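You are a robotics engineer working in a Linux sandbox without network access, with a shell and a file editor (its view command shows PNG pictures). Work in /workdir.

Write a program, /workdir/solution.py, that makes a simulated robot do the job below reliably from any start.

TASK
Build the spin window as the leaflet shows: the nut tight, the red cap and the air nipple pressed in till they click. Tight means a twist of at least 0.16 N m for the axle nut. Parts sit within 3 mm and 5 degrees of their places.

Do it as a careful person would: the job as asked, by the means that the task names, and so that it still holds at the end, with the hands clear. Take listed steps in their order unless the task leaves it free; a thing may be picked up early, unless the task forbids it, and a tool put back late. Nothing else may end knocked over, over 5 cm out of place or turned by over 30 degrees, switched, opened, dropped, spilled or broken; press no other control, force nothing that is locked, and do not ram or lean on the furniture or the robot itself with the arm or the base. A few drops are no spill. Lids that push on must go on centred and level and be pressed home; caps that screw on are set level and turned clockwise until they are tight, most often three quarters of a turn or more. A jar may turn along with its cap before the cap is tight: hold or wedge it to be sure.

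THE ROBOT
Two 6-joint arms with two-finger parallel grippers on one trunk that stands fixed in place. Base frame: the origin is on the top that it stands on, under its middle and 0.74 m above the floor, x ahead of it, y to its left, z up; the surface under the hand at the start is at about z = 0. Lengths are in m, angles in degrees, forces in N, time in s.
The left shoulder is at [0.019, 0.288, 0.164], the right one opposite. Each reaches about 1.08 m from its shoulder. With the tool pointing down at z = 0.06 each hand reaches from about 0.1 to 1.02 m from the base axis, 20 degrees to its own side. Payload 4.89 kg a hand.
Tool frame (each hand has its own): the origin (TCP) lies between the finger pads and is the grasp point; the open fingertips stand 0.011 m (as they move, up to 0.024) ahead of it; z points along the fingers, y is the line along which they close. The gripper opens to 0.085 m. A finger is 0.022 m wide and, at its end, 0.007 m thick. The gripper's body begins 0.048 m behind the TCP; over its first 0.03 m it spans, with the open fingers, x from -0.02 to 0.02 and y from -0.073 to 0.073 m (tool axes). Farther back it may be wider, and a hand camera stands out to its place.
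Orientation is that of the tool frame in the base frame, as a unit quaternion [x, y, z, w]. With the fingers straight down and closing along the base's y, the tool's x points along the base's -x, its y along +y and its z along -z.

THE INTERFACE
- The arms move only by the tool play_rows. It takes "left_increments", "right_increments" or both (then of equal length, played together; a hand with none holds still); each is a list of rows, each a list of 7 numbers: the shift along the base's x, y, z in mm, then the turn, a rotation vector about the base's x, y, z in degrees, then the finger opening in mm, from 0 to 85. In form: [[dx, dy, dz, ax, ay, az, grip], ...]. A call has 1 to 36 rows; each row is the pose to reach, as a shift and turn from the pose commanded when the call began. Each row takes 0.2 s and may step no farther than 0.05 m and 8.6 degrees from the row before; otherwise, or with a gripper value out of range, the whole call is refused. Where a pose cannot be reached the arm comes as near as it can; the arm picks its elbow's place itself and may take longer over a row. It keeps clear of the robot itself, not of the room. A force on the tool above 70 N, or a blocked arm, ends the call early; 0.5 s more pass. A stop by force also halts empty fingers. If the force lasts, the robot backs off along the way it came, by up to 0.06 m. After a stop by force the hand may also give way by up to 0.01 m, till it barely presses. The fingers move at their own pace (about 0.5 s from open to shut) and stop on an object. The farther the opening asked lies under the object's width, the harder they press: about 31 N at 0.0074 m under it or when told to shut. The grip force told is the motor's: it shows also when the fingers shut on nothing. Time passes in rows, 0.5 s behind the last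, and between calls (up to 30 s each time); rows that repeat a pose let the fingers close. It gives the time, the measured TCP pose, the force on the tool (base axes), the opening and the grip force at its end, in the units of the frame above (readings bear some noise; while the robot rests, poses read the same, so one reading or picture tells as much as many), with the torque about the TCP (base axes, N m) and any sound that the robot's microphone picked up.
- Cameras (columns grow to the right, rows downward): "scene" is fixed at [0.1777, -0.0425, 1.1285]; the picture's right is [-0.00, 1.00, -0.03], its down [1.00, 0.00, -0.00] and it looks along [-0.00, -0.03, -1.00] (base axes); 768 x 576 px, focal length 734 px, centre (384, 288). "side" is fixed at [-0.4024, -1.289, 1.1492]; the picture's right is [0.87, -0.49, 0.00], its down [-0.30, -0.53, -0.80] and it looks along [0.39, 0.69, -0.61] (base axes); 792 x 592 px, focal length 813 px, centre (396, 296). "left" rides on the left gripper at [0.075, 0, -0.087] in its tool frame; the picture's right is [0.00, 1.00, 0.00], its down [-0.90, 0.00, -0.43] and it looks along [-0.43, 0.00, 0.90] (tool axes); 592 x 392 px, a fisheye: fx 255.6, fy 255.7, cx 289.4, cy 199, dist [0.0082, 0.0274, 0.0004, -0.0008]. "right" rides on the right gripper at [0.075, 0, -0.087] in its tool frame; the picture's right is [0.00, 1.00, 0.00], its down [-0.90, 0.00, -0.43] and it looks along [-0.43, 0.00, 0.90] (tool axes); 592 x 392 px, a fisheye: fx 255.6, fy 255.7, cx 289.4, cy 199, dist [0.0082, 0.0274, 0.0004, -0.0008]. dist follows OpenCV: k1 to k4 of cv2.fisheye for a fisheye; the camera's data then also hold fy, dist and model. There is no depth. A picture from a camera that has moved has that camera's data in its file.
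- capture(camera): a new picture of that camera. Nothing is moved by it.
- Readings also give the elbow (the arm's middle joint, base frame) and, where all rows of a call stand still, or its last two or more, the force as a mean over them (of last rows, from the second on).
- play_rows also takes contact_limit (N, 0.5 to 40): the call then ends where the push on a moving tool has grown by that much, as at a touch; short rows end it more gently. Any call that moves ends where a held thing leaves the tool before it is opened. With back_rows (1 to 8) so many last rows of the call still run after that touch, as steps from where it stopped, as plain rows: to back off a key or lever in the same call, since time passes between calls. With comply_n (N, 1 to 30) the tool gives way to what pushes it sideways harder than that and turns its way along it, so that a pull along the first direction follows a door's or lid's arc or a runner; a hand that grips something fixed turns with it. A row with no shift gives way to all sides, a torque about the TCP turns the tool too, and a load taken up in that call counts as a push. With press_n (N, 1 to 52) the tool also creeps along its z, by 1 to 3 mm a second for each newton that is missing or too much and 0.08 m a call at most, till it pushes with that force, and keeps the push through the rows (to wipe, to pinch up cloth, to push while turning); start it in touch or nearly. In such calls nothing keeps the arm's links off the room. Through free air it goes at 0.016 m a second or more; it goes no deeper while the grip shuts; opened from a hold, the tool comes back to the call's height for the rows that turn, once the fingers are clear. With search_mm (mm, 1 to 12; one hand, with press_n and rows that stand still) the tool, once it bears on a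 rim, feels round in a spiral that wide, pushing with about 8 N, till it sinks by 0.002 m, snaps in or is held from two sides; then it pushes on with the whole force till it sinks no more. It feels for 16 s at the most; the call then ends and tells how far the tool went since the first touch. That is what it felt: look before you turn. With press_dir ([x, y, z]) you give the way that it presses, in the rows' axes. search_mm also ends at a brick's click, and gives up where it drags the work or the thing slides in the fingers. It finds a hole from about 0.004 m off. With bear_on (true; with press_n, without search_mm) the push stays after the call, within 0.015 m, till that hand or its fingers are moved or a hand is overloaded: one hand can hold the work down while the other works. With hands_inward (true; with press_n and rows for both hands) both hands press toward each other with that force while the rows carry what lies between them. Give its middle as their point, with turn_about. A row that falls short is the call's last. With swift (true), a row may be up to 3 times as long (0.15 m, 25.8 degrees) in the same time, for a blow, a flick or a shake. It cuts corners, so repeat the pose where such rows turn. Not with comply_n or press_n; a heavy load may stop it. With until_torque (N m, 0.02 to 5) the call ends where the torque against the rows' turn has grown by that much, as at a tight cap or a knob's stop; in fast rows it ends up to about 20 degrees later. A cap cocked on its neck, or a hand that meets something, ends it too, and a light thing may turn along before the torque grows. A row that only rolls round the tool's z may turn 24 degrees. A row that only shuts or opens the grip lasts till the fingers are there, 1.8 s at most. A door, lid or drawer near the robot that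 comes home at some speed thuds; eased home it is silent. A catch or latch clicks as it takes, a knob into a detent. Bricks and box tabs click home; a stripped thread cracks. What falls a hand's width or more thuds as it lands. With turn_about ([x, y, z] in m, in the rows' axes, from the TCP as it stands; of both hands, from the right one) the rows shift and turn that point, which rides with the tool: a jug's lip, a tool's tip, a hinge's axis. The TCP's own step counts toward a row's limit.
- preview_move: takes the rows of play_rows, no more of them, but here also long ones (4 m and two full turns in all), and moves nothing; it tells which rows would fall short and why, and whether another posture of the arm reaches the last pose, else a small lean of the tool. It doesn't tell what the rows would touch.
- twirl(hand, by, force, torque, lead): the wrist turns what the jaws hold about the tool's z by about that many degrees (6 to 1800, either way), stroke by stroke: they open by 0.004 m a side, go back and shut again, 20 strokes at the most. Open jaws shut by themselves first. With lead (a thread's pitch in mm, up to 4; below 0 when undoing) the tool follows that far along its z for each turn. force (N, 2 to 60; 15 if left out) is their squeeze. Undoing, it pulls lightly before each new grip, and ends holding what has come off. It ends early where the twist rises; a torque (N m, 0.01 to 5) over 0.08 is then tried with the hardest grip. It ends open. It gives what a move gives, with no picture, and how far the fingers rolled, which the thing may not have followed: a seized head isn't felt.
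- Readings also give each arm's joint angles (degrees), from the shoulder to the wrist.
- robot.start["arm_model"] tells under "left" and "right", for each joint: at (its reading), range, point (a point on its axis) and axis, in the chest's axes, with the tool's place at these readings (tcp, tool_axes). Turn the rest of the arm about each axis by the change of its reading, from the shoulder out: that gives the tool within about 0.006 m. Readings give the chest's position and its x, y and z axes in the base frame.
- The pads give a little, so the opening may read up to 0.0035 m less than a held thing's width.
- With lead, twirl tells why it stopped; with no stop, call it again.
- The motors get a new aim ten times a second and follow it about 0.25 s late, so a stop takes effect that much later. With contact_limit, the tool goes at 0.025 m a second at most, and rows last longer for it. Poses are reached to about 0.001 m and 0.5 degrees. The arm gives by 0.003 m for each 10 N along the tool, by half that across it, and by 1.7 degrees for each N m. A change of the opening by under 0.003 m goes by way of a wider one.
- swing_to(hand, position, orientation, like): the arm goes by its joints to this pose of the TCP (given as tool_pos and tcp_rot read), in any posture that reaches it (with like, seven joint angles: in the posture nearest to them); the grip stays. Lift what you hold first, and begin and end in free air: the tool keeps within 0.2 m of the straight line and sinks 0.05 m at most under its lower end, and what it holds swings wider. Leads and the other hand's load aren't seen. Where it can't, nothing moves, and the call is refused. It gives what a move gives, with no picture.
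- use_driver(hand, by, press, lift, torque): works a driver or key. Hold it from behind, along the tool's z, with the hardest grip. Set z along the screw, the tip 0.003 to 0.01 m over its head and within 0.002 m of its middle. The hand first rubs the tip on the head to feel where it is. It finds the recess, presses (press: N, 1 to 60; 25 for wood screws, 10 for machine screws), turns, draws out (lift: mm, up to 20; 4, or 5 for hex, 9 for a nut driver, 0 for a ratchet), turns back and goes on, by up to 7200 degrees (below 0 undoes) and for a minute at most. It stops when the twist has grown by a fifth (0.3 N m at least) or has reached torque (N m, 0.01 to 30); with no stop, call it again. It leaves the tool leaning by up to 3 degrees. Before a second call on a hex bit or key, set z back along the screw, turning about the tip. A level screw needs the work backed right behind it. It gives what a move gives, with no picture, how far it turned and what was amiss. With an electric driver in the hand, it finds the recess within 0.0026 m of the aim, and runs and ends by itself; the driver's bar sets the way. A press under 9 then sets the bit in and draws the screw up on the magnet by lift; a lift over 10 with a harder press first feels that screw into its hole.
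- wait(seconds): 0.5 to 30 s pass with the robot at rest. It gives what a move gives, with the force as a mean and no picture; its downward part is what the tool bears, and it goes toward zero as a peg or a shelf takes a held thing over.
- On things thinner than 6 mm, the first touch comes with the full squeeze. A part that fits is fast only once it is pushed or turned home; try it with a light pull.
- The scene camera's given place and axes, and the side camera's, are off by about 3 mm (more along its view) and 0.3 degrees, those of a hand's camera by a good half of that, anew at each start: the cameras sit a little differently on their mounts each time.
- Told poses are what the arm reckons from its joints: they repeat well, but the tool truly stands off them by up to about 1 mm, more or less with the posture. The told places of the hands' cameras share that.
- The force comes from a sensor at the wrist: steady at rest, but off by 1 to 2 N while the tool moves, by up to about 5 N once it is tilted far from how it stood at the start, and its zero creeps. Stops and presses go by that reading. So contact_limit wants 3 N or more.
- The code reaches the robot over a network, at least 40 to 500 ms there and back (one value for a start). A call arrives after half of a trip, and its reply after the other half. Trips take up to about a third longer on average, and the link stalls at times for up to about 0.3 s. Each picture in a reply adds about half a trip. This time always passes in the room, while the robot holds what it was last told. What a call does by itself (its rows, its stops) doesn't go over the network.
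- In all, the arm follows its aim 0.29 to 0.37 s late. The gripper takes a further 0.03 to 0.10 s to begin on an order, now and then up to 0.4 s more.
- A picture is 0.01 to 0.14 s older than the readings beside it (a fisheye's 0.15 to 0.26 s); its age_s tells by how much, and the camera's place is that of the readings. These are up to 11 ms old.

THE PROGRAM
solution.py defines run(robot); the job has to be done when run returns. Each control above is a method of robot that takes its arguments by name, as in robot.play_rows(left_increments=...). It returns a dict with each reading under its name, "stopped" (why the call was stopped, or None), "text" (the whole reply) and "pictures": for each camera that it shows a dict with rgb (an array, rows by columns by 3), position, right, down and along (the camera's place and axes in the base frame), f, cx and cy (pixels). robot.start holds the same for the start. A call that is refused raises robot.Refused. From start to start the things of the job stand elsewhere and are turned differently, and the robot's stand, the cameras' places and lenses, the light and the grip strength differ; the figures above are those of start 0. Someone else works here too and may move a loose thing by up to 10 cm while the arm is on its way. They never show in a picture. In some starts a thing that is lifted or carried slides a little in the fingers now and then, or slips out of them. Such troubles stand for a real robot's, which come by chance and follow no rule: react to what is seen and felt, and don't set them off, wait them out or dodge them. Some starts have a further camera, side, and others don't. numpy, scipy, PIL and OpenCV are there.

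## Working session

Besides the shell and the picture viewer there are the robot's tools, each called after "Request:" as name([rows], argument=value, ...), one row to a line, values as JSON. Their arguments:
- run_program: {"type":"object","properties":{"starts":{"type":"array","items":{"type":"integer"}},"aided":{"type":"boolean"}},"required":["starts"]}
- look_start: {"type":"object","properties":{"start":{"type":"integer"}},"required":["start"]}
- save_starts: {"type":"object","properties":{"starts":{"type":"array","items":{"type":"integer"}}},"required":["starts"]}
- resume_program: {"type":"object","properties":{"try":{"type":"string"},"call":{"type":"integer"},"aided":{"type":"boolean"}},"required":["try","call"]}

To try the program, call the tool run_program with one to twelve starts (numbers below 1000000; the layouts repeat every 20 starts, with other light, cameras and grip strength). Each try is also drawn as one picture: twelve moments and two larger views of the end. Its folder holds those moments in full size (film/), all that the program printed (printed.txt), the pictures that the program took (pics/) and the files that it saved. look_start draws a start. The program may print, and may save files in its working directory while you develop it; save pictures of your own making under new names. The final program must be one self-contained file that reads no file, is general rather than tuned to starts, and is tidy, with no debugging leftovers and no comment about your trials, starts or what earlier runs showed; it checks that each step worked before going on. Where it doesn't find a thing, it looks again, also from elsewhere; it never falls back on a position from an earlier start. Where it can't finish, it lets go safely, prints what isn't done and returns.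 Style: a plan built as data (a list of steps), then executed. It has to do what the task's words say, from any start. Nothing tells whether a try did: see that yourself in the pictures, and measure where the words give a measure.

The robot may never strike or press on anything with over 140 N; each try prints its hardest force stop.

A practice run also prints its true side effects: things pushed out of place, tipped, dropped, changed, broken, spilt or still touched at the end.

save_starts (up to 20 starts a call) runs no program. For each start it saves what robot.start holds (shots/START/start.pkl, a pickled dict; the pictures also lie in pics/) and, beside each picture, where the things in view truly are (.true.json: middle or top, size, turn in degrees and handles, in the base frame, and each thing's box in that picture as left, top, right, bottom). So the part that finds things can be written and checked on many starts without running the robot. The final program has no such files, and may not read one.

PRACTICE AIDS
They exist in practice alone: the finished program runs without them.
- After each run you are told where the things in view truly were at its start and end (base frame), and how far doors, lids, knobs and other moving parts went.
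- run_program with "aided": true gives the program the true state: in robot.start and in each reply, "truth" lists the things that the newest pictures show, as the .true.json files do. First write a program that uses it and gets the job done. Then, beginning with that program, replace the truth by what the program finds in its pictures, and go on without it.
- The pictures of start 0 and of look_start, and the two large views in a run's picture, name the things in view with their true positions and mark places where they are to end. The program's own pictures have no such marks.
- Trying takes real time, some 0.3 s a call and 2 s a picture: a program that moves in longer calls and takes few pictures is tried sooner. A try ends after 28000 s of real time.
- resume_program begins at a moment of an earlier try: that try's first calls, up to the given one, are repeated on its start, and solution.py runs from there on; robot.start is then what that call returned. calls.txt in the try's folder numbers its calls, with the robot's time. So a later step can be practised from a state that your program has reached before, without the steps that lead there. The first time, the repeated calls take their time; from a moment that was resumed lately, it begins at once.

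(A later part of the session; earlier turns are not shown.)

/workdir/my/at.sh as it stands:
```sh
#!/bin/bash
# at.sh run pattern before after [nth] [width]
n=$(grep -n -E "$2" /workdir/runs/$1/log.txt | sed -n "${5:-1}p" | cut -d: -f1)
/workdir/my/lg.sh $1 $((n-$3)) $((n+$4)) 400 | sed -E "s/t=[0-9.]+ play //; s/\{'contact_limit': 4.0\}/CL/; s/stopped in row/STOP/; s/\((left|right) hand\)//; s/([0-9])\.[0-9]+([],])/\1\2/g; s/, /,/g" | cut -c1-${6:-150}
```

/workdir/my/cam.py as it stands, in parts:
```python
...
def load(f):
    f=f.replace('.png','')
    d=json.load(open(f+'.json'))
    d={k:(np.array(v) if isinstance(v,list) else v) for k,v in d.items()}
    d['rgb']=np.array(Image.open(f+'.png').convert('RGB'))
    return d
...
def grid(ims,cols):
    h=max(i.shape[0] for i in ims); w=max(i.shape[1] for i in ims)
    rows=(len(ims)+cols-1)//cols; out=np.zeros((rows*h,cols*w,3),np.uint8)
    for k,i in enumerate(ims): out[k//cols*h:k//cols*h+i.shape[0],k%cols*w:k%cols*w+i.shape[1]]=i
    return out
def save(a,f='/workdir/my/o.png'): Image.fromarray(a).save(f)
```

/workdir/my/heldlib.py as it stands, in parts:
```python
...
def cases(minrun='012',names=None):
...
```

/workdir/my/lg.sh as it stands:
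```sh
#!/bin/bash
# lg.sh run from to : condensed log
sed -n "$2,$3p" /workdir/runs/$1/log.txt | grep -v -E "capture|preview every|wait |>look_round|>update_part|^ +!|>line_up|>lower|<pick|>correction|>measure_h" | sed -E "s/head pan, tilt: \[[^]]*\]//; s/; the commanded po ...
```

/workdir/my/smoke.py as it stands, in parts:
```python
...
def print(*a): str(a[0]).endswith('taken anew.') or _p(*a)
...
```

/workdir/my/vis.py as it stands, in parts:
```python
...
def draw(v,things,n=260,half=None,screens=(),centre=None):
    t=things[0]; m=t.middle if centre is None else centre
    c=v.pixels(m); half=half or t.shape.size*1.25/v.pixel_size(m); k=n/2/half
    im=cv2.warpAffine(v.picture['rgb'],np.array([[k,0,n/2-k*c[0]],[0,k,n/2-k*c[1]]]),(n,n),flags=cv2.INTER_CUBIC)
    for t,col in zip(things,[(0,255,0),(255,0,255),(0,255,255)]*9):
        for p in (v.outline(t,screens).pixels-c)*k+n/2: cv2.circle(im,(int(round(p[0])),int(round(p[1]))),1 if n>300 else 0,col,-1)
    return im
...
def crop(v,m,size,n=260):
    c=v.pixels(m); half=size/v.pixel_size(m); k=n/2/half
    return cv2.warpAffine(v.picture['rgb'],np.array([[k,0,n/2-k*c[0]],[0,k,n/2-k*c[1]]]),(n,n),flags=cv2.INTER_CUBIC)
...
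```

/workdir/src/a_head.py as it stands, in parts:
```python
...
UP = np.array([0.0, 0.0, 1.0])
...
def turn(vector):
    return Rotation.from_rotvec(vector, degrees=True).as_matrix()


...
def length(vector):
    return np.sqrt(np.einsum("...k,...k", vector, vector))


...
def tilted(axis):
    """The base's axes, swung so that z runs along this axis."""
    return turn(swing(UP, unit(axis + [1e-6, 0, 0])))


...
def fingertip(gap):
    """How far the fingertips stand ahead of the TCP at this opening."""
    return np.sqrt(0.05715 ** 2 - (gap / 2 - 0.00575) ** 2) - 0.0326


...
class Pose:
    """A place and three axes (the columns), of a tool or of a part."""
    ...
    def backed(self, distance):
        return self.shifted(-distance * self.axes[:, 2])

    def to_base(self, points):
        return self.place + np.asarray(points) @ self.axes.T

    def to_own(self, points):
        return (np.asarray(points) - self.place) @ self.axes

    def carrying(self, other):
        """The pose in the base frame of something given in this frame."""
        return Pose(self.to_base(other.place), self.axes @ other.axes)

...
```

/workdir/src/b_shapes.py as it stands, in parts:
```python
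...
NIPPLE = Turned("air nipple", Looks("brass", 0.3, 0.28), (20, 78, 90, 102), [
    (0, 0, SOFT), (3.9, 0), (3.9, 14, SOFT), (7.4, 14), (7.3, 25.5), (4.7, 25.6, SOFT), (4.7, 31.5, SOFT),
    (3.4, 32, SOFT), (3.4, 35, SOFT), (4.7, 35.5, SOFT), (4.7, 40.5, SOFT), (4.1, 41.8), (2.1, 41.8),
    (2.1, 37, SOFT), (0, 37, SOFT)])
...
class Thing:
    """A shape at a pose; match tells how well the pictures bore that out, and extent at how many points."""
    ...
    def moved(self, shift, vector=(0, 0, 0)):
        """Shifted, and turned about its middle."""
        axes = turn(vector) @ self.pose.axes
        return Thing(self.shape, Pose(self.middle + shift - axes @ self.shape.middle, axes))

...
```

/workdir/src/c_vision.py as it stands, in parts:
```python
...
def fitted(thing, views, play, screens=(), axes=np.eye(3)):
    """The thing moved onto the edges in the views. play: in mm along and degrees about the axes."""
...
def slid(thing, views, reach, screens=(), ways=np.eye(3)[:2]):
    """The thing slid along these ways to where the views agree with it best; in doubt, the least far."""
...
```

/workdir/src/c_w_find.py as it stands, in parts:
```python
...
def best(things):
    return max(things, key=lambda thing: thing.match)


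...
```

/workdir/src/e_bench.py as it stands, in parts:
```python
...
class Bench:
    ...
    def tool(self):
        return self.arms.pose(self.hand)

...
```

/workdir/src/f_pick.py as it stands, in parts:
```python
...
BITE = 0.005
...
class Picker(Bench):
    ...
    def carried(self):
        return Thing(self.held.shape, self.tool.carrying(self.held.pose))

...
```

View /workdir/my/o.png

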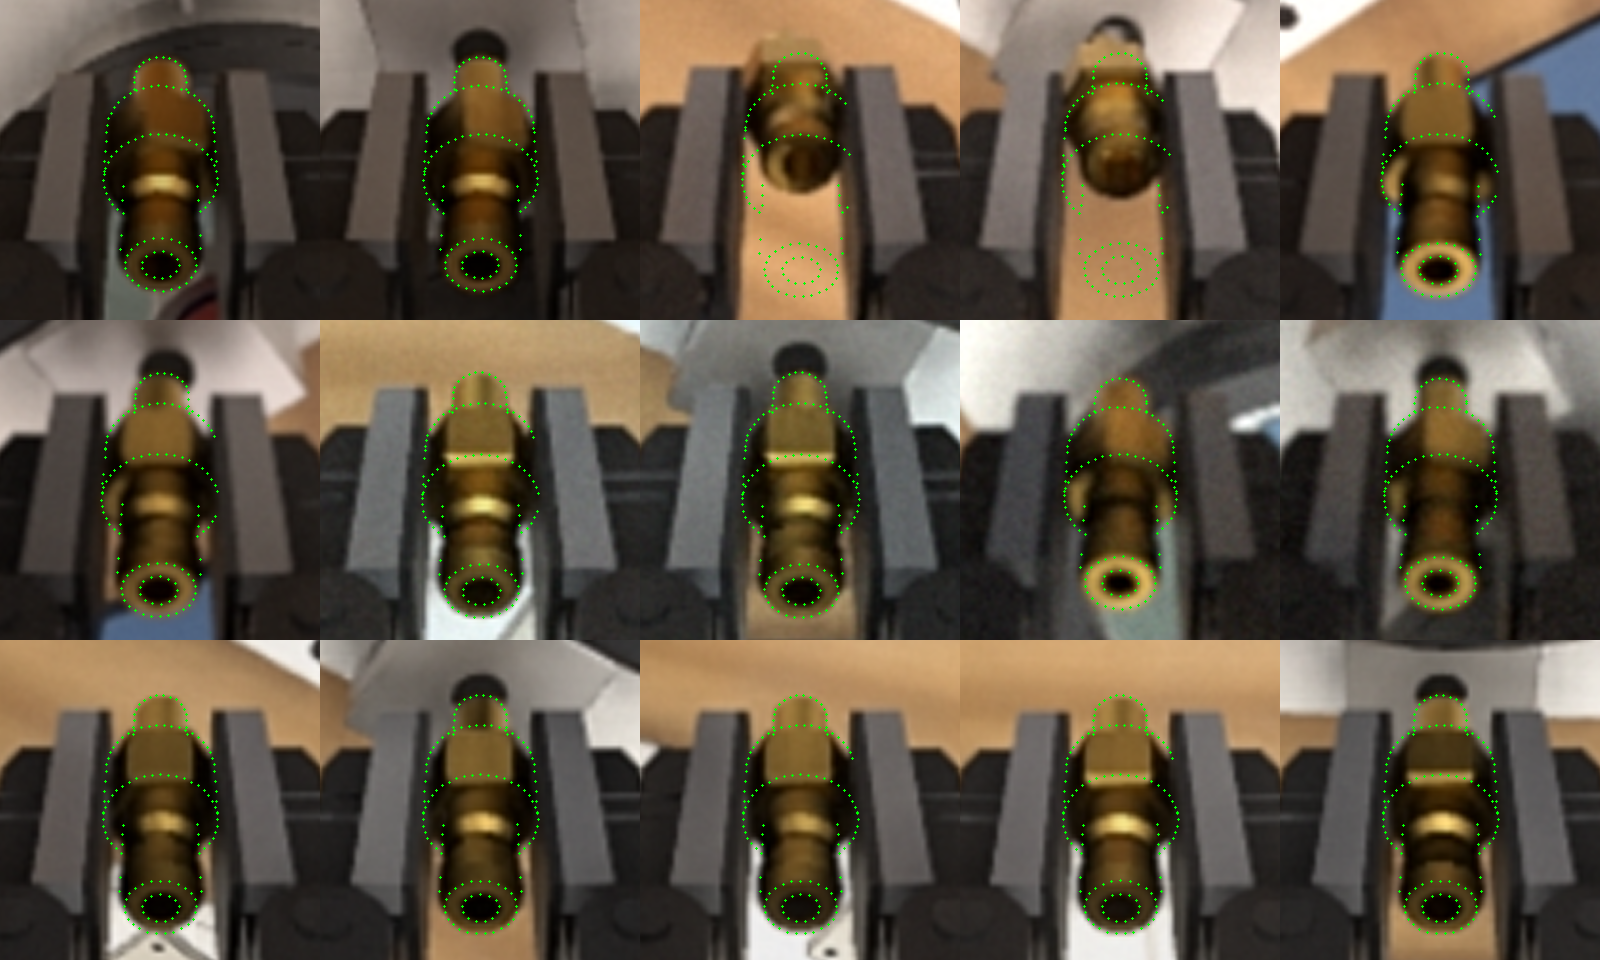

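```bash
cd /workdir/my; cat > t29.py <<'E'
from heldlib import *
from multiprocessing import Pool
def old(part,view):
    x,y,z=view.tool.axes.T
    firm = fitted(part, [view], (2, 0.5, 0.15, 0.2, 0.2, 0.2), axes=view.tool.axes)
    guesses = [slid(part.moved(0, tilt * y), [view], 0.008, ways=np.array([x, z])) for tilt in (0, -7, 7, -15, 15)]
    return firm,fitted(best(guesses), [view], (3, 0.5, 3, 1, 5, 1), axes=view.tool.axes)
def swiv(part,view,tilt):
    y=view.tool.axes[:,1]; arm=part.middle-view.tool.backed(BITE-fingertip(view.gap)).place
    return part.moved(turn(tilt*y)@arm-arm,tilt*y)
def new(part,view):
    firm = fitted(part, [view], (2, 0.5, 0.15, 0.2, 0.2, 0.2), axes=view.tool.axes)
    guesses = [slid(swiv(part,view,tilt), [view], 0.014, ways=[UP]) for tilt in (0,-5,5,-10,10,-15,15,-20,20,-25,25)]
    return [firm]+[fitted(g, [view], (0.15, 0.5, 3, 0.5, 0.2 if i==0 else 2, 0.5), axes=view.tool.axes) for i,g in enumerate(guesses)]
def pack(t,v): return (v.tool.to_own(t.foot),v.tool.axes.T@t.axis,t.match,t.extent)
def job(k):
    out=[]
    for i,v in enumerate(cases('012')):
        if i%2!=k: continue
        rng=np.random.default_rng(i)
        c=Thing(v.first.shape,v.tool.carrying(v.first.pose))
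        still=v.off is None or (length(v.off)<1.8 and v.dtilt<3)
        ref=fitted(c,[v],(2, 0.5, 0.15, 0.2, 0.2, 0.2),axes=v.tool.axes)
        if v.off is None and (ref.match<0.3 or length(ref.foot-c.foot)>0.0013): still=False
        kinds=[('same',c)]
        if still and (i//2%3==0 or c.shape is NIPPLE):
            kinds+=[('slide',c.moved(UP*rng.uniform(0.002,0.012))),('tilt',swiv(c,v,rng.choice([-1,1])*rng.uniform(6,24)))]
        for kind,b in kinds:
            out.append(dict(run=v.run,n=v.n,name=c.shape.name,kind=kind,still=still,ref=pack(ref,v),bel=pack(b,v),off=v.off,ttilt=getattr(v,'ttilt',None),old=[pack(t,v) for t in old(b,v)],new=[pack(t,v) for t in new(b,v)]))
    return out
with Pool(2) as p: R=sum(p.map(job,[0,1]),[])
pickle.dump(R,open('t29.pkl','wb'))
E
time python t29.py
```

```text
real	1m59.792s
user	3m52.862s
sys	0m2.464s
```

```bash
cd /workdir/my; cat > t30.py <<'E'
import pickle,numpy as np,collections,sys
np.set_printoptions(precision=1,suppress=True,linewidth=200)
R=pickle.load(open('t29.pkl','rb'))
H={'motor stator':14,'ball bearing':8,'bearing spacer':12,'rotor':55,'glass disc':15,'axle nut':31,'hub cap':18,'guard ring':24,'air nipple':42}
L=np.linalg.norm
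mid=lambda t,r:t[0]+t[1]*H[r['name']]/2000
def old(r):
    f,l=r['old']; return l if l[2]-f[2]>0.03+15*L(mid(l,r)-mid(f,r)) else f
def mknew(a,b,c):
    def new(r):
        f,*ls=r['new']
        sc=lambda l:l[2]-a-b*L(mid(l,r)-mid(f,r))-c*L(l[1]-f[1])
        l=max(ls,key=sc); return l if sc(l)>f[2] else f
    return new
def ev(fn,show=False):
    T=collections.defaultdict(list)
    for r in R:
        if not r['still']: continue
        t=fn(r); e=(t[0]-r['ref'][0])*1000; a=np.degrees(L(t[1]-r['ref'][1]))
        bad=abs(e[0])>1.5 or abs(e[2])>2.5 or a>4
        T[r['kind'],r['name']].append(bad)
        if show and bad and r['kind'] in show: print(r['run'],r['n'],r['name'],r['kind'],'bel',(r['bel'][0]-r['ref'][0])*1000,'err',e,'%.0f'%a,'m %.2f firm %.2f ref %.2f'%(t[2],r['new'][0][2],r['ref'][2]))
    for k in('same','slide','tilt'): print(' ',k,*[f"{n[-6:]} {sum(T[k,n])}/{len(T[k,n])}" for n in H],sep=' | ')
if __name__=='__main__':
    print('old'); ev(old)
    for p in [(0.03,15,0),(0.03,0,0.5),(0.02,0,0.5),(0.04,0,0.5),(0.03,0,0.3),(0.03,0,0.8),(0.05,0,0.3)]: print(p); ev(mknew(*p))
E
python t30.py
```

```text
old
  | same | stator 0/101 | earing 0/176 | spacer 8/81 | rotor 0/72 | s disc 1/75 | le nut 0/70 | ub cap 1/66 | d ring 3/56 | nipple 7/72
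  | slide | stator 3/41 | earing 2/66 | spacer 9/22 | rotor 0/21 | s disc 2/19 | le nut 6/30 | ub cap 1/20 | d ring 2/17 | nipple 37/72
  | tilt | stator 5/41 | earing 14/66 | spacer 15/22 | rotor 2/21 | s disc 6/19 | le nut 8/30 | ub cap 9/20 | d ring 0/17 | nipple 52/72
(0.03, 15, 0)
  | same | stator 0/101 | earing 0/176 | spacer 14/81 | rotor 0/72 | s disc 0/75 | le nut 5/70 | ub cap 0/66 | d ring 4/56 | nipple 4/72
  | slide | stator 2/41 | earing 4/66 | spacer 11/22 | rotor 0/21 | s disc 0/19 | le nut 9/30 | ub cap 8/20 | d ring 1/17 | nipple 20/72
  | tilt | stator 0/41 | earing 6/66 | spacer 8/22 | rotor 0/21 | s disc 1/19 | le nut 6/30 | ub cap 2/20 | d ring 0/17 | nipple 11/72
(0.03, 0, 0.5)
  | same | stator 0/101 | earing 0/176 | spacer 0/81 | rotor 0/72 | s disc 1/75 | le nut 3/70 | ub cap 0/66 | d ring 4/56 | nipple 2/72
  | slide | stator 0/41 | earing 0/66 | spacer 3/22 | rotor 0/21 | s disc 0/19 | le nut 2/30 | ub cap 1/20 | d ring 1/17 | nipple 7/72
  | tilt | stator 3/41 | earing 55/66 | spacer 17/22 | rotor 0/21 | s disc 2/19 | le nut 11/30 | ub cap 7/20 | d ring 0/17 | nipple 39/72
(0.02, 0, 0.5)
  | same | stator 0/101 | earing 0/176 | spacer 1/81 | rotor 0/72 | s disc 2/75 | le nut 8/70 | ub cap 0/66 | d ring 4/56 | nipple 2/72
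  | slide | stator 0/41 | earing 0/66 | spacer 2/22 | rotor 0/21 | s disc 0/19 | le nut 1/30 | ub cap 1/20 | d ring 1/17 | nipple 6/72
  | tilt | stator 2/41 | earing 53/66 | spacer 15/22 | rotor 0/21 | s disc 2/19 | le nut 11/30 | ub cap 7/20 | d ring 0/17 | nipple 39/72
(0.04, 0, 0.5)
  | same | stator 0/101 | earing 0/176 | spacer 0/81 | rotor 0/72 | s disc 1/75 | le nut 1/70 | ub cap 0/66 | d ring 4/56 | nipple 1/72
  | slide | stator 0/41 | earing 1/66 | spacer 3/22 | rotor 0/21 | s disc 0/19 | le nut 2/30 | ub cap 1/20 | d ring 1/17 | nipple 8/72
  | tilt | stator 6/41 | earing 58/66 | spacer 17/22 | rotor 0/21 | s disc 2/19 | le nut 13/30 | ub cap 7/20 | d ring 0/17 | nipple 39/72
(0.03, 0, 0.3)
  | same | stator 0/101 | earing 0/176 | spacer 3/81 | rotor 0/72 | s disc 2/75 | le nut 7/70 | ub cap 0/66 | d ring 4/56 | nipple 4/72
  | slide | stator 0/41 | earing 0/66 | spacer 5/22 | rotor 0/21 | s disc 0/19 | le nut 2/30 | ub cap 1/20 | d ring 1/17 | nipple 6/72
  | tilt | stator 1/41 | earing 37/66 | spacer 11/22 | rotor 0/21 | s disc 1/19 | le nut 9/30 | ub cap 5/20 | d ring 0/17 | nipple 27/72
(0.03, 0, 0.8)
  | same | stator 0/101 | earing 0/176 | spacer 0/81 | rotor 0/72 | s disc 2/75 | le nut 0/70 | ub cap 0/66 | d ring 4/56 | nipple 1/72
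  | slide | stator 0/41 | earing 0/66 | spacer 1/22 | rotor 0/21 | s disc 0/19 | le nut 1/30 | ub cap 0/20 | d ring 1/17 | nipple 3/72
  | tilt | stator 24/41 | earing 65/66 | spacer 21/22 | rotor 0/21 | s disc 8/19 | le nut 25/30 | ub cap 10/20 | d ring 0/17 | nipple 59/72
(0.05, 0, 0.3)
  | same | stator 0/101 | earing 0/176 | spacer 0/81 | rotor 0/72 | s disc 1/75 | le nut 2/70 | ub cap 0/66 | d ring 4/56 | nipple 2/72
  | slide | stator 0/41 | earing 1/66 | spacer 5/22 | rotor 0/21 | s disc 0/19 | le nut 2/30 | ub cap 1/20 | d ring 1/17 | nipple 8/72
  | tilt | stator 2/41 | earing 45/66 | spacer 13/22 | rotor 0/21 | s disc 1/19 | le nut 9/30 | ub cap 6/20 | d ring 0/17 | nipple 27/72
```

```bash
cd /workdir/my; cat > t31.py <<'E'
from t30 import *
def mk(ratio,a,c,fixed):
    def new(r):
        f,*ls=r['new']
        sc=lambda i:ls[i][2]*(ratio if i else 1)-c*L(ls[i][1]-f[1])-fixed*(i>0)
        i=max(range(len(ls)),key=sc); return ls[i] if sc(i)-a>f[2] else f
    return new
if __name__=='__main__':
  for p in [(0.85,0.02,0,0),(0.8,0.02,0,0),(0.9,0.02,0.1,0),(1,0.02,0.1,0.05),(1,0.02,0,0.08),(1,0.03,0,0.06)]: print(p); ev(mk(*p))
  ev(mk(0.85,0.02,0,0),('same','slide'))
E
python t31.py
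```

```text
(0.85, 0.02, 0, 0)
  | same | stator 0/101 | earing 0/176 | spacer 2/81 | rotor 0/72 | s disc 2/75 | le nut 0/70 | ub cap 0/66 | d ring 4/56 | nipple 2/72
  | slide | stator 0/41 | earing 0/66 | spacer 2/22 | rotor 0/21 | s disc 0/19 | le nut 0/30 | ub cap 1/20 | d ring 2/17 | nipple 6/72
  | tilt | stator 3/41 | earing 36/66 | spacer 11/22 | rotor 0/21 | s disc 1/19 | le nut 12/30 | ub cap 9/20 | d ring 1/17 | nipple 26/72
(0.8, 0.02, 0, 0)
  | same | stator 0/101 | earing 0/176 | spacer 0/81 | rotor 0/72 | s disc 2/75 | le nut 0/70 | ub cap 0/66 | d ring 4/56 | nipple 0/72
  | slide | stator 0/41 | earing 0/66 | spacer 1/22 | rotor 0/21 | s disc 0/19 | le nut 0/30 | ub cap 1/20 | d ring 2/17 | nipple 4/72
  | tilt | stator 6/41 | earing 51/66 | spacer 13/22 | rotor 0/21 | s disc 1/19 | le nut 12/30 | ub cap 11/20 | d ring 1/17 | nipple 34/72
(0.9, 0.02, 0.1, 0)
  | same | stator 0/101 | earing 0/176 | spacer 2/81 | rotor 0/72 | s disc 2/75 | le nut 0/70 | ub cap 0/66 | d ring 4/56 | nipple 3/72
  | slide | stator 0/41 | earing 0/66 | spacer 3/22 | rotor 0/21 | s disc 0/19 | le nut 1/30 | ub cap 1/20 | d ring 2/17 | nipple 6/72
  | tilt | stator 0/41 | earing 33/66 | spacer 10/22 | rotor 0/21 | s disc 1/19 | le nut 10/30 | ub cap 6/20 | d ring 0/17 | nipple 22/72
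(1, 0.02, 0.1, 0.05)
  | same | stator 0/101 | earing 0/176 | spacer 2/81 | rotor 0/72 | s disc 2/75 | le nut 0/70 | ub cap 0/66 | d ring 4/56 | nipple 2/72
  | slide | stator 0/41 | earing 0/66 | spacer 3/22 | rotor 0/21 | s disc 0/19 | le nut 1/30 | ub cap 1/20 | d ring 2/17 | nipple 6/72
  | tilt | stator 0/41 | earing 30/66 | spacer 9/22 | rotor 0/21 | s disc 1/19 | le nut 9/30 | ub cap 5/20 | d ring 0/17 | nipple 25/72
(1, 0.02, 0, 0.08)
  | same | stator 0/101 | earing 0/176 | spacer 1/81 | rotor 0/72 | s disc 2/75 | le nut 0/70 | ub cap 0/66 | d ring 4/56 | nipple 2/72
  | slide | stator 0/41 | earing 0/66 | spacer 2/22 | rotor 0/21 | s disc 0/19 | le nut 0/30 | ub cap 1/20 | d ring 2/17 | nipple 5/72
  | tilt | stator 2/41 | earing 31/66 | spacer 9/22 | rotor 0/21 | s disc 1/19 | le nut 12/30 | ub cap 6/20 | d ring 0/17 | nipple 29/72
(1, 0.03, 0, 0.06)
  | same | stator 0/101 | earing 0/176 | spacer 2/81 | rotor 0/72 | s disc 2/75 | le nut 0/70 | ub cap 0/66 | d ring 4/56 | nipple 2/72
  | slide | stator 0/41 | earing 0/66 | spacer 5/22 | rotor 0/21 | s disc 0/19 | le nut 2/30 | ub cap 1/20 | d ring 2/17 | nipple 6/72
  | tilt | stator 1/41 | earing 27/66 | spacer 9/22 | rotor 0/21 | s disc 1/19 | le nut 10/30 | ub cap 5/20 | d ring 0/17 | nipple 25/72
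015_start86 696 air nipple slide bel [ 0.3 -0.2 -2.5] err [ 1.3 -0.1 -2.5] 0 m 0.58 firm 0.58 ref 0.59
016_start112 727 hub cap slide bel [ 3.4  0.5 -8. ] err [ 0.5 -0.1 -2.4] 20 m 0.80 firm 0.32 ref 0.59
016_start117 611 guard ring slide bel [ -1.8  -0.  -12.1] err [-1.8 -0.4  0.7] 0 m 0.69 firm 0.33 ref 0.79
016_start117 678 air nipple same bel [ 0.   0.3 -0. ] err [2.4 0.1 2.3] 6 m 0.52 firm 0.40 ref 0.40
016_start117 678 air nipple slide bel [ 0.   0.3 -9. ] err [1.8 0.1 3.3] 7 m 0.52 firm 0.20 ref 0.40
016_start119 215 bearing spacer slide bel [ 0.2 -0.1 -3.6] err [0.8 0.  0. ] 10 m 0.53 firm 0.30 ref 0.44
016_start119 680 guard ring slide bel [-1.8 -0.6 -2.3] err [-1.5 -0.3  0.6] 0 m 0.74 firm 0.55 ref 0.78
016_start119 745 air nipple slide bel [ 0.7 -0.5 -6.6] err [ 2.6 -0.   2.4] 7 m 0.51 firm 0.05 ref 0.42
017_start120 540 guard ring same bel [ 0.5 -0.2  0. ] err [0.9 1.2 8.5] 2 m 0.75 firm 0.30 ref 0.30
017_start124 300 glass disc same bel [ 0.4 -0.1 -0. ] err [ 0.4  0.  -2.9] 0 m 0.67 firm 0.56 ref 0.56
017_start128 636 guard ring same bel [-0.9 -0.9 -0.1] err [-0.5 -0.6  2.9] 0 m 0.76 firm 0.69 ref 0.69
017_start129 187 bearing spacer same bel [ 0.3  0.1 -0. ] err [ 1.9  0.3 -0.6] 13 m 0.48 firm 0.39 ref 0.39
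017_start129 532 air nipple slide bel [-0.  -0.  -7.9] err [1.6 0.1 4.6] 10 m 0.49 firm 0.22 ref 0.38
017_start133 495 guard ring same bel [ 0.3 -0.2  0. ] err [-0.2  0.7  5.6] 2 m 0.71 firm 0.44 ref 0.44
012_start49 477 air nipple same bel [ 0.7 -0.2  0. ] err [3.7 0.1 1.2] 8 m 0.43 firm 0.33 ref 0.33
012_start49 477 air nipple slide bel [ 0.8 -0.2 -8.4] err [2.6 0.2 4. ] 10 m 0.43 firm 0.18 ref 0.33
015_start95 299 bearing spacer same bel [-0.6  0.4  0. ] err [-3.8  0.  -1.6] 21 m 0.64 firm 0.51 ref 0.51
015_start95 299 bearing spacer slide bel [ 0.5  0.3 -3.7] err [-1.2  0.  -3.4] 15 m 0.62 firm 0.37 ref 0.51
017_start124 296 glass disc same bel [ 0.7 -0.2  0. ] err [ 0.4 -0.3 -2.5] 0 m 0.63 firm 0.54 ref 0.54
017_start129 544 air nipple slide bel [-0.6  0.2 -8.3] err [1.5 0.2 4.3] 9 m 0.49 firm 0.28 ref 0.41
017_start133 499 guard ring same bel [-0.  -0.1  0. ] err [-0.5  0.9  5.2] 2 m 0.76 firm 0.48 ref 0.48
  | same | stator 0/101 | earing 0/176 | spacer 2/81 | rotor 0/72 | s disc 2/75 | le nut 0/70 | ub cap 0/66 | d ring 4/56 | nipple 2/72
  | slide | stator 0/41 | earing 0/66 | spacer 2/22 | rotor 0/21 | s disc 0/19 | le nut 0/30 | ub cap 1/20 | d ring 2/17 | nipple 6/72
  | tilt | stator 3/41 | earing 36/66 | spacer 11/22 | rotor 0/21 | s disc 1/19 | le nut 12/30 | ub cap 9/20 | d ring 1/17 | nipple 26/72
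```

```bash
cd /workdir/my; cat > t32.py <<'E'
from t30 import *
def mk(k,p,a):
    def new(r):
        f,*ls=r['new']
        sc=lambda i:ls[i][2]-(i>0)*k*(1-ls[i][2])**p
        i=max(range(len(ls)),key=sc); return ls[i] if sc(i)-a>f[2] else f
    return new
for p in [(0.5,2,0.02),(1,3,0.02),(2,4,0.02),(0.8,3,0.02),(1,3,0.03),(1,3,0.01)]: print(p); ev(mk(*p))
fn=mk(1,3,0.02)
for r in R:
    if not r['still'] and r['kind']=='same' and not(r['ttilt'] and r['ttilt']>80):
        o,t=old(r),fn(r); d=lambda t:'%s %3.0f m%.2f'%(((mid(t,r)-mid(r['bel'],r))*1000)[::2],np.degrees(np.arcsin((t[1]-r['bel'][1])[0])),t[2])
        print(r['run'][:3],r['run'][9:],r['n'],r['name'][-6:],'true',r['off'] if r['off'] is None else r['off'][::2],r['ttilt'],'| old',d(o),'| new',d(t))
E
python t32.py
```

```text
(0.5, 2, 0.02)
  | same | stator 0/101 | earing 0/176 | spacer 1/81 | rotor 0/72 | s disc 2/75 | le nut 0/70 | ub cap 0/66 | d ring 4/56 | nipple 0/72
  | slide | stator 0/41 | earing 0/66 | spacer 1/22 | rotor 0/21 | s disc 0/19 | le nut 0/30 | ub cap 3/20 | d ring 1/17 | nipple 1/72
  | tilt | stator 3/41 | earing 36/66 | spacer 11/22 | rotor 0/21 | s disc 1/19 | le nut 12/30 | ub cap 5/20 | d ring 0/17 | nipple 51/72
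(1, 3, 0.02)
  | same | stator 0/101 | earing 0/176 | spacer 1/81 | rotor 0/72 | s disc 3/75 | le nut 0/70 | ub cap 0/66 | d ring 4/56 | nipple 0/72
  | slide | stator 0/41 | earing 0/66 | spacer 1/22 | rotor 0/21 | s disc 0/19 | le nut 1/30 | ub cap 7/20 | d ring 1/17 | nipple 1/72
  | tilt | stator 3/41 | earing 32/66 | spacer 11/22 | rotor 0/21 | s disc 1/19 | le nut 12/30 | ub cap 5/20 | d ring 0/17 | nipple 50/72
(2, 4, 0.02)
  | same | stator 0/101 | earing 0/176 | spacer 1/81 | rotor 0/72 | s disc 2/75 | le nut 0/70 | ub cap 1/66 | d ring 4/56 | nipple 0/72
  | slide | stator 0/41 | earing 0/66 | spacer 1/22 | rotor 0/21 | s disc 0/19 | le nut 1/30 | ub cap 7/20 | d ring 1/17 | nipple 2/72
  | tilt | stator 4/41 | earing 24/66 | spacer 10/22 | rotor 0/21 | s disc 1/19 | le nut 10/30 | ub cap 4/20 | d ring 0/17 | nipple 50/72
(0.8, 3, 0.02)
  | same | stator 0/101 | earing 0/176 | spacer 1/81 | rotor 0/72 | s disc 3/75 | le nut 0/70 | ub cap 0/66 | d ring 4/56 | nipple 1/72
  | slide | stator 0/41 | earing 0/66 | spacer 2/22 | rotor 0/21 | s disc 0/19 | le nut 1/30 | ub cap 7/20 | d ring 1/17 | nipple 3/72
  | tilt | stator 1/41 | earing 20/66 | spacer 9/22 | rotor 0/21 | s disc 1/19 | le nut 10/30 | ub cap 4/20 | d ring 0/17 | nipple 42/72
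(1, 3, 0.03)
  | same | stator 0/101 | earing 0/176 | spacer 1/81 | rotor 0/72 | s disc 3/75 | le nut 0/70 | ub cap 0/66 | d ring 4/56 | nipple 0/72
  | slide | stator 0/41 | earing 0/66 | spacer 2/22 | rotor 0/21 | s disc 0/19 | le nut 2/30 | ub cap 7/20 | d ring 1/17 | nipple 1/72
  | tilt | stator 6/41 | earing 35/66 | spacer 11/22 | rotor 0/21 | s disc 1/19 | le nut 12/30 | ub cap 5/20 | d ring 0/17 | nipple 50/72
(1, 3, 0.01)
  | same | stator 0/101 | earing 0/176 | spacer 1/81 | rotor 0/72 | s disc 3/75 | le nut 0/70 | ub cap 1/66 | d ring 4/56 | nipple 1/72
  | slide | stator 0/41 | earing 0/66 | spacer 1/22 | rotor 0/21 | s disc 0/19 | le nut 1/30 | ub cap 7/20 | d ring 1/17 | nipple 1/72
  | tilt | stator 1/41 | earing 23/66 | spacer 10/22 | rotor 0/21 | s disc 1/19 | le nut 10/30 | ub cap 5/20 | d ring 0/17 | nipple 50/72
012 42 153 spacer true [ 1.6 -3.9] 25 | old [-0.7 -0.3] -22 m0.54 | new [ 0.5 -1.9] -25 m0.54
012 42 165 spacer true [ 1.4 -4.4] 1 | old [ 4.  -8.6] -18 m0.57 | new [-0.2 -1. ] -24 m0.64
012 44 152 spacer true [ 1.7 -4.2] 21 | old [-1.4  0.7] -19 m0.58 | new [ 0.3 -1.8] -23 m0.58
012 44 164 spacer true [ 2.3 -4.7] 1 | old [ 0.1 -1.9] -22 m0.56 | new [-0.2 -1.1] -23 m0.58
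012 47 213 spacer true [ 1.7 -5.5] 21 | old [-2.5  0.6] -21 m0.64 | new [ 0.4 -3.5] -22 m0.64
012 47 225 spacer true [ 2.8 -6.4] 10 | old [-3.3  1.1] -14 m0.58 | new [-0.6 -2.3] -15 m0.58
012 50 251 spacer true [ 1.1 -3.6] 18 | old [ 0.  -1.2] -19 m0.56 | new [ 0.3 -1.5] -21 m0.57
012 50 281 earing true [-0.2  3.6] 0 | old [-0.5  4. ]   0 m0.59 | new [-0.   3.4]  -0 m0.58
012 51 272 le nut true [ 4.9 -8.1] 21 | old [ 4.3 -6.3] -21 m0.56 | new [ 3.7 -5.6] -21 m0.56
012 51 280 le nut true [ 5.6 -7.4] 0 | old [ 4.4 -6.4] -21 m0.60 | new [ 3.3 -5. ] -21 m0.60
012 58 272 le nut true [ 4.8 -6.4] 10 | old [-0.5 -0. ]  -0 m0.15 | new [-2.9 -8.9]   0 m0.24
012 58 280 le nut true [ 4.6 -6.2] 6 | old [-0.6 -1. ]  11 m0.26 | new [ -3.1 -10.3]  -0 m0.25
013 62 652 s disc true [-0.5 -1.7] 0 | old [ 1.  -2.2]  -0 m0.66 | new [ 0.4 -1.8]  -0 m0.64
013 62 1005 d ring true [-0.3  5. ] 1 | old [-0.1  7.2]  -2 m0.79 | new [0.3 7.4]  -3 m0.76
013 68 835 d ring true [2.2 0.1] 1 | old [0.8 0.1]   0 m0.82 | new [0.8 0.1]   0 m0.82
013 70 217 earing true [-0.   3.1] 1 | old [-0.3  4.1]   1 m0.58 | new [0.  3.7]   0 m0.57
013 70 255 rotor true [-0.7 12.7] 0 | old [-0. 12.]   1 m0.79 | new [-0.  12.2]   0 m0.79
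013 72 408 le nut true [-0.3  1.8] 1 | old [0.9 0. ]  -0 m0.51 | new [-0.   1.6]  -0 m0.55
015 83 399 s disc true [0.6 0.7] 5 | old [ 0.7 -0. ]  -5 m0.62 | new [0.6 0.1]  -5 m0.63
015 83 407 s disc true [ 0.6 -0.1] 0 | old [ 0.8 -0.2]  -5 m0.64 | new [0.5 0. ]  -5 m0.64
015 87 695 nipple true [-0.5  1.6] 1 | old [0.5 0. ]   0 m0.50 | new [0.5 0. ]   0 m0.50
015 93 107 stator true [ 0.1 -1.2] 1 | old [-0.3 -0.1]   0 m0.50 | new [ 0.1 -1.3]   0 m0.53
016 100 272 earing true [-0.1  3.4] 0 | old [0.4 3.8]  -1 m0.59 | new [-0.   4.3]  -0 m0.60
016 108 416 rotor true [2.  1.1] 4 | old [2.  0.7] -21 m0.71 | new [2.  0.7] -21 m0.71
016 110 366 rotor true [ 4.3 -0.7] 47 | old [-0.1 -0. ]   0 m0.05 | new [ 0.1 15.2]  -0 m0.10
016 110 519 s disc true [-0.   1.8] 0 | old [0.9 0.1]  -0 m0.65 | new [0.1 1.6]  -0 m0.68
016 110 785 d ring true [1.8 0.9] 0 | old [0.8 0.2]  -0 m0.80 | new [0.8 0.2]  -0 m0.80
016 112 468 s disc true [-0.3  3.7] 1 | old [-0.1  3.4]   0 m0.69 | new [-0.1  3.3]   0 m0.68
016 112 719 ub cap true [ 1.6 -1.3] 45 | old [ 3.1 -0.9]  22 m0.66 | new [0.3 1.7]  19 m0.68
016 118 290 rotor true [-1.7  3.9] 0 | old [-1.1  3.3]   2 m0.78 | new [-0.8  2.8]   2 m0.77
017 122 529 nipple true None None | old [4.  9.4]   7 m0.40 | new [  2.5 -11.7]  -0 m0.23
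017 125 184 spacer true None None | old [-0.3  6.2]   2 m0.56 | new [-0.2  6.2]   0 m0.55
017 127 558 d ring true None None | old [-1.4  0.1]   0 m0.77 | new [-1.4  0.1]   0 m0.77
017 128 221 earing true None None | old [1.7 0.1]  -0 m0.54 | new [0.  2.8]   0 m0.58
012 42 159 spacer true [ 1.6 -3.9] 2 | old [ 3.6 -8. ] -19 m0.56 | new [ 0.2 -1.3] -25 m0.64
012 42 171 spacer true [ 1.9 -4.8] 0 | old [ 3.3 -7.3] -18 m0.56 | new [-0.2 -1. ] -22 m0.63
012 44 158 spacer true [ 2.5 -4.8] 2 | old [ 0.5 -2.4] -22 m0.60 | new [-0.2 -1.1] -23 m0.61
012 44 170 spacer true [ 2.7 -5.3] 1 | old [ 0.3 -2.1] -22 m0.55 | new [-0.2 -1.1] -23 m0.57
012 47 219 spacer true [ 2.2 -6.3] 5 | old [-1.2 -1.8] -17 m0.57 | new [-0.4 -2.6] -20 m0.57
012 47 231 spacer true [ 2.1 -6.5] 4 | old [-2.7  0. ] -15 m0.55 | new [-0.3 -2.9] -16 m0.55
012 50 255 spacer true [ 1.5 -2.8] 1 | old [-0.4 -0. ] -20 m0.65 | new [-0.  -0.6] -20 m0.65
012 50 285 earing true [-0.2  2.8] 1 | old [0.1 3.1]   0 m0.55 | new [-0.   3.3]   0 m0.55
012 51 276 le nut true [ 5.7 -7.8] 0 | old [ 4.6 -6.6] -21 m0.54 | new [ 3.3 -5.1] -21 m0.51
012 51 430 nipple true [ 1.9 -0.7] 1 | old [1.1 0. ]   0 m0.45 | new [0.  1.4]  -0 m0.47
012 58 268 le nut true [ 4.8 -6.4] 22 | old [ 1.2 -2.3] -16 m0.28 | new [ 0.  -4.7]   0 m0.15
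012 58 276 le nut true [ 5.2 -6.8] 8 | old [ 2.9 -3.9] -18 m0.27 | new [-3.1 -8.5]   0 m0.23
013 62 648 s disc true [-0.1 -2.4] 0 | old [ 0.3 -0.2]   0 m0.62 | new [ 0.4 -1.7]   0 m0.66
013 62 1001 d ring true [-0.4  5.9] 4 | old [-0.2  8. ]  -2 m0.78 | new [-0.6  9.4]  -2 m0.76
013 68 829 d ring true [2. 0.] 0 | old [1.5 0.2]   0 m0.78 | new [1.1 0.7]  -1 m0.82
013 68 839 d ring true [1.9 0. ] 1 | old [1.  0.2]   0 m0.78 | new [1.  0.2]   0 m0.78
013 70 221 earing true [0.2 3. ] 1 | old [-0.1  3.7]   2 m0.52 | new [-0.   3.9]   0 m0.51
013 70 259 rotor true [-0.8 12.4] 0 | old [ 0.  11.9]   1 m0.77 | new [-0.  12.2]   0 m0.77
013 72 404 le nut true [0.2 1.8] 0 | old [1. 0.]   0 m0.51 | new [-0.   1.4]   0 m0.54
015 83 403 s disc true [0.4 0.7] 1 | old [0.5 0. ]  -5 m0.61 | new [0.4 0.1]  -5 m0.60
015 87 691 nipple true [-0.3  2. ] 1 | old [0.6 0. ]   0 m0.46 | new [0.6 0. ]   0 m0.46
016 100 276 earing true [0.4 4. ] 1 | old [0.1 4.2]  -0 m0.50 | new [0.1 4.2]  -0 m0.50
016 108 412 rotor true [1.8 0.9] 21 | old [ 2.9 -0.2] -17 m0.49 | new [1.6 1. ] -21 m0.66
016 108 420 rotor true [1.5 0.4] 0 | old [2.5 0.3] -19 m0.57 | new [2.  0.7] -21 m0.75
016 108 734 d ring true [ 1.3 -0.2] 0 | old [1.2 0.1]   0 m0.77 | new [1.2 0.1]   0 m0.77
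016 110 781 d ring true [1.7 0.8] 0 | old [0.8 0.1]   0 m0.81 | new [0.8 0.1]   0 m0.81
016 112 464 s disc true [-0.7  3.4] 1 | old [-0.   3.2]   0 m0.70 | new [-0.   3.2]   0 m0.70
016 112 713 ub cap true [ 1.6 -0.1] 47 | old [-0.2 -0. ]   0 m0.51 | new [0.3 2.1]  19 m0.70
016 112 723 ub cap true [ 1.4 -1.1] 24 | old [ 3.7 -1.7]  22 m0.76 | new [-0.2 -0. ]   0 m0.59
016 117 607 d ring true [ 1.7 -0.6] 0 | old [1.9 0.1]   0 m0.78 | new [1.9 0.1]   0 m0.78
016 118 286 rotor true [-1.3  4. ] 1 | old [-1.   3.1]   2 m0.76 | new [-0.7  2.6]   2 m0.74
017 120 536 d ring true None None | old [0.8 7.6]  -0 m0.79 | new [0.6 8.6]  -1 m0.77
017 122 525 nipple true None None | old [ 2.4 10.5]  11 m0.34 | new [  0.  -14.8]  -0 m0.23
017 125 180 spacer true None None | old [-0.3  6.3]   2 m0.64 | new [0.  5.8]   0 m0.63
017 127 554 d ring true None None | old [-1.3  0.1]   0 m0.76 | new [-1.3  0.1]   0 m0.76
017 128 217 earing true None None | old [1.7 0.1]  -0 m0.55 | new [0.  2.7]   0 m0.59
017 128 632 d ring true None None | old [1.2 0.2]   0 m0.74 | new [0.9 2.3]  -1 m0.82
```

```bash
cd /workdir/my; cat > t33.py <<'E'
from heldlib import *
R=pickle.load(open('t29.pkl','rb'))
ims=[]
for v in cases('017',['air nipple']):
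    if '122' in v.run:
        r=[r for r in R if r['run']==v.run and r['n']==v.n and r['kind']=='same'][0]
        print(v.gap)
        for t in r['new']: print(t[0]*1000,np.degrees(t[1][:2]),'%.2f'%t[2],t[3])
        ims.append(crop(v,v.carried.middle+[0,0,-0.01],0.022,400))
        for t in sorted(r['new'],key=lambda t:-t[2])[:3]:
            ims.append(draw(v,[Thing(NIPPLE,Pose(v.tool.to_base(t[0]),tilted(v.tool.axes@t[1])))],n=400,half=42,centre=v.carried.middle+[0,0,-0.01]))
save(grid(ims,4))
E
python t33.py; /workdir/my/at.sh 017_start122 "HELD air nipple" 8 16 1 200
```

```text
0.0139
[-0.37  1.29 37.6 ] [-0.23 -0.21] 0.12 119
[-0.05  0.24 22.83] [-0.22 -0.4 ] 0.23 149
[-2.02  0.85 53.21] [ 5.83 -0.09] 0.37 98
[ 1.61  0.23 25.53] [-5.42 -0.23] 0.18 154
[-3.    0.76 51.32] [ 9.2  -0.06] 0.37 93
[ 2.9  -0.12 25.9 ] [-9.69 -0.17] 0.16 153
[-3.67  0.82 49.64] [11.72 -0.09] 0.35 94
[ 5.2   0.12 27.23] [-16.56  -0.26] 0.21 171
[-6.72  0.74 43.58] [20.71 -0.26] 0.31 86
[ 6.4   0.19 25.67] [-20.5   -0.16] 0.16 169
[-7.    0.69 42.62] [22.15 -0.29] 0.32 86
[ 7.5   0.17 24.42] [-24.16  -0.46] 0.19 180
0.0139
[ 0.46  1.3  37.61] [-0.22 -0.22] 0.13 119
[ 2.42  0.37 25.9 ] [-0.23 -0.33] 0.23 140
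[ 0.08  0.22 29.44] [ 4.73 -0.2 ] 0.25 136
[ 4.04  0.43 23.72] [-4.5  -0.47] 0.25 147
[-0.98  0.2  27.83] [ 9.15 -0.12] 0.24 133
[ 5.81  0.33 25.45] [-10.84  -0.34] 0.23 155
[-7.28  0.64 46.31] [16.55 -0.17] 0.35 91
[ 6.11  0.3  25.7 ] [-12.33  -0.3 ] 0.22 156
[-7.65  0.66 45.58] [18.62 -0.11] 0.39 87
[ 6.1   1.05 39.64] [-21.42   0.11] 0.21 135
[-8.39  0.89 44.  ] [22.17 -0.15] 0.34 83
[ 6.36  1.1  40.12] [-23.23  -0.03] 0.22 137
 >carry air nipple
 #523 r 9x[-114,-107,76,0,0,26,6] -> [303,-17,146] F [0,0,-0] g 13.9 22.1
 HELD air nipple was [-0.05 0.31 37.6 ] [-0.23 -0] m 0.00 firm [-0.4 1.29 37.6 ] [-0.23 -0] m 0.12 loose [-1.77 0.7 47] [11.2 0] m 0.36 col 0.43
 <measure_housing 0.0003 window housing foot [209.54 -18.91 0] tilt 0.0 m 0.88
 <correction 0.0034 
 #526 r 3x[6,3,-5,-5,9,0,6] -> [310,-14,141] F [0,0,0] g 13.9 21.6
 #527 r 12x[0,0,-53,-0,0,0,6] CL -> [310,-14,88] F [0,0,0] g 13.9 21.9
 HELD air nipple was [-1.74 0.73 47] [11.17 0] m 0.00 firm [-1.63 0.62 47] [11.15 0] m 0.34 loose [-1.63 0.71 53] [5.42 0] m 0.42 col 0.73
 <measure_housing 0.0006 window housing foot [209.18 -18.53 0] tilt 0.0 m 0.85
 <correction 0.0005 
 #530 r 3x[-0,0,-5,-0,-0,0,6] CL -> [310,-13,82] F [0,0,0] g 13.9 21.0
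 <line_up False 
 #531 r 4x[0,0,-11,0,0,-0,6] CL -> [310,-13,81] F [0,1,1] g 13.9 21.6 STOP 3 : touch
 #532 r 8x[0,0,0,0,0,0,6] {'press_n': 8,'press_dir': [0,0,-1],'search_mm': 2.5} -> [308,-11,69] F [0,-0,1] g 13.9 21.5 the right tool went since the first touch: [-0,0,-0] STOP 8 : it sank and bears a
```

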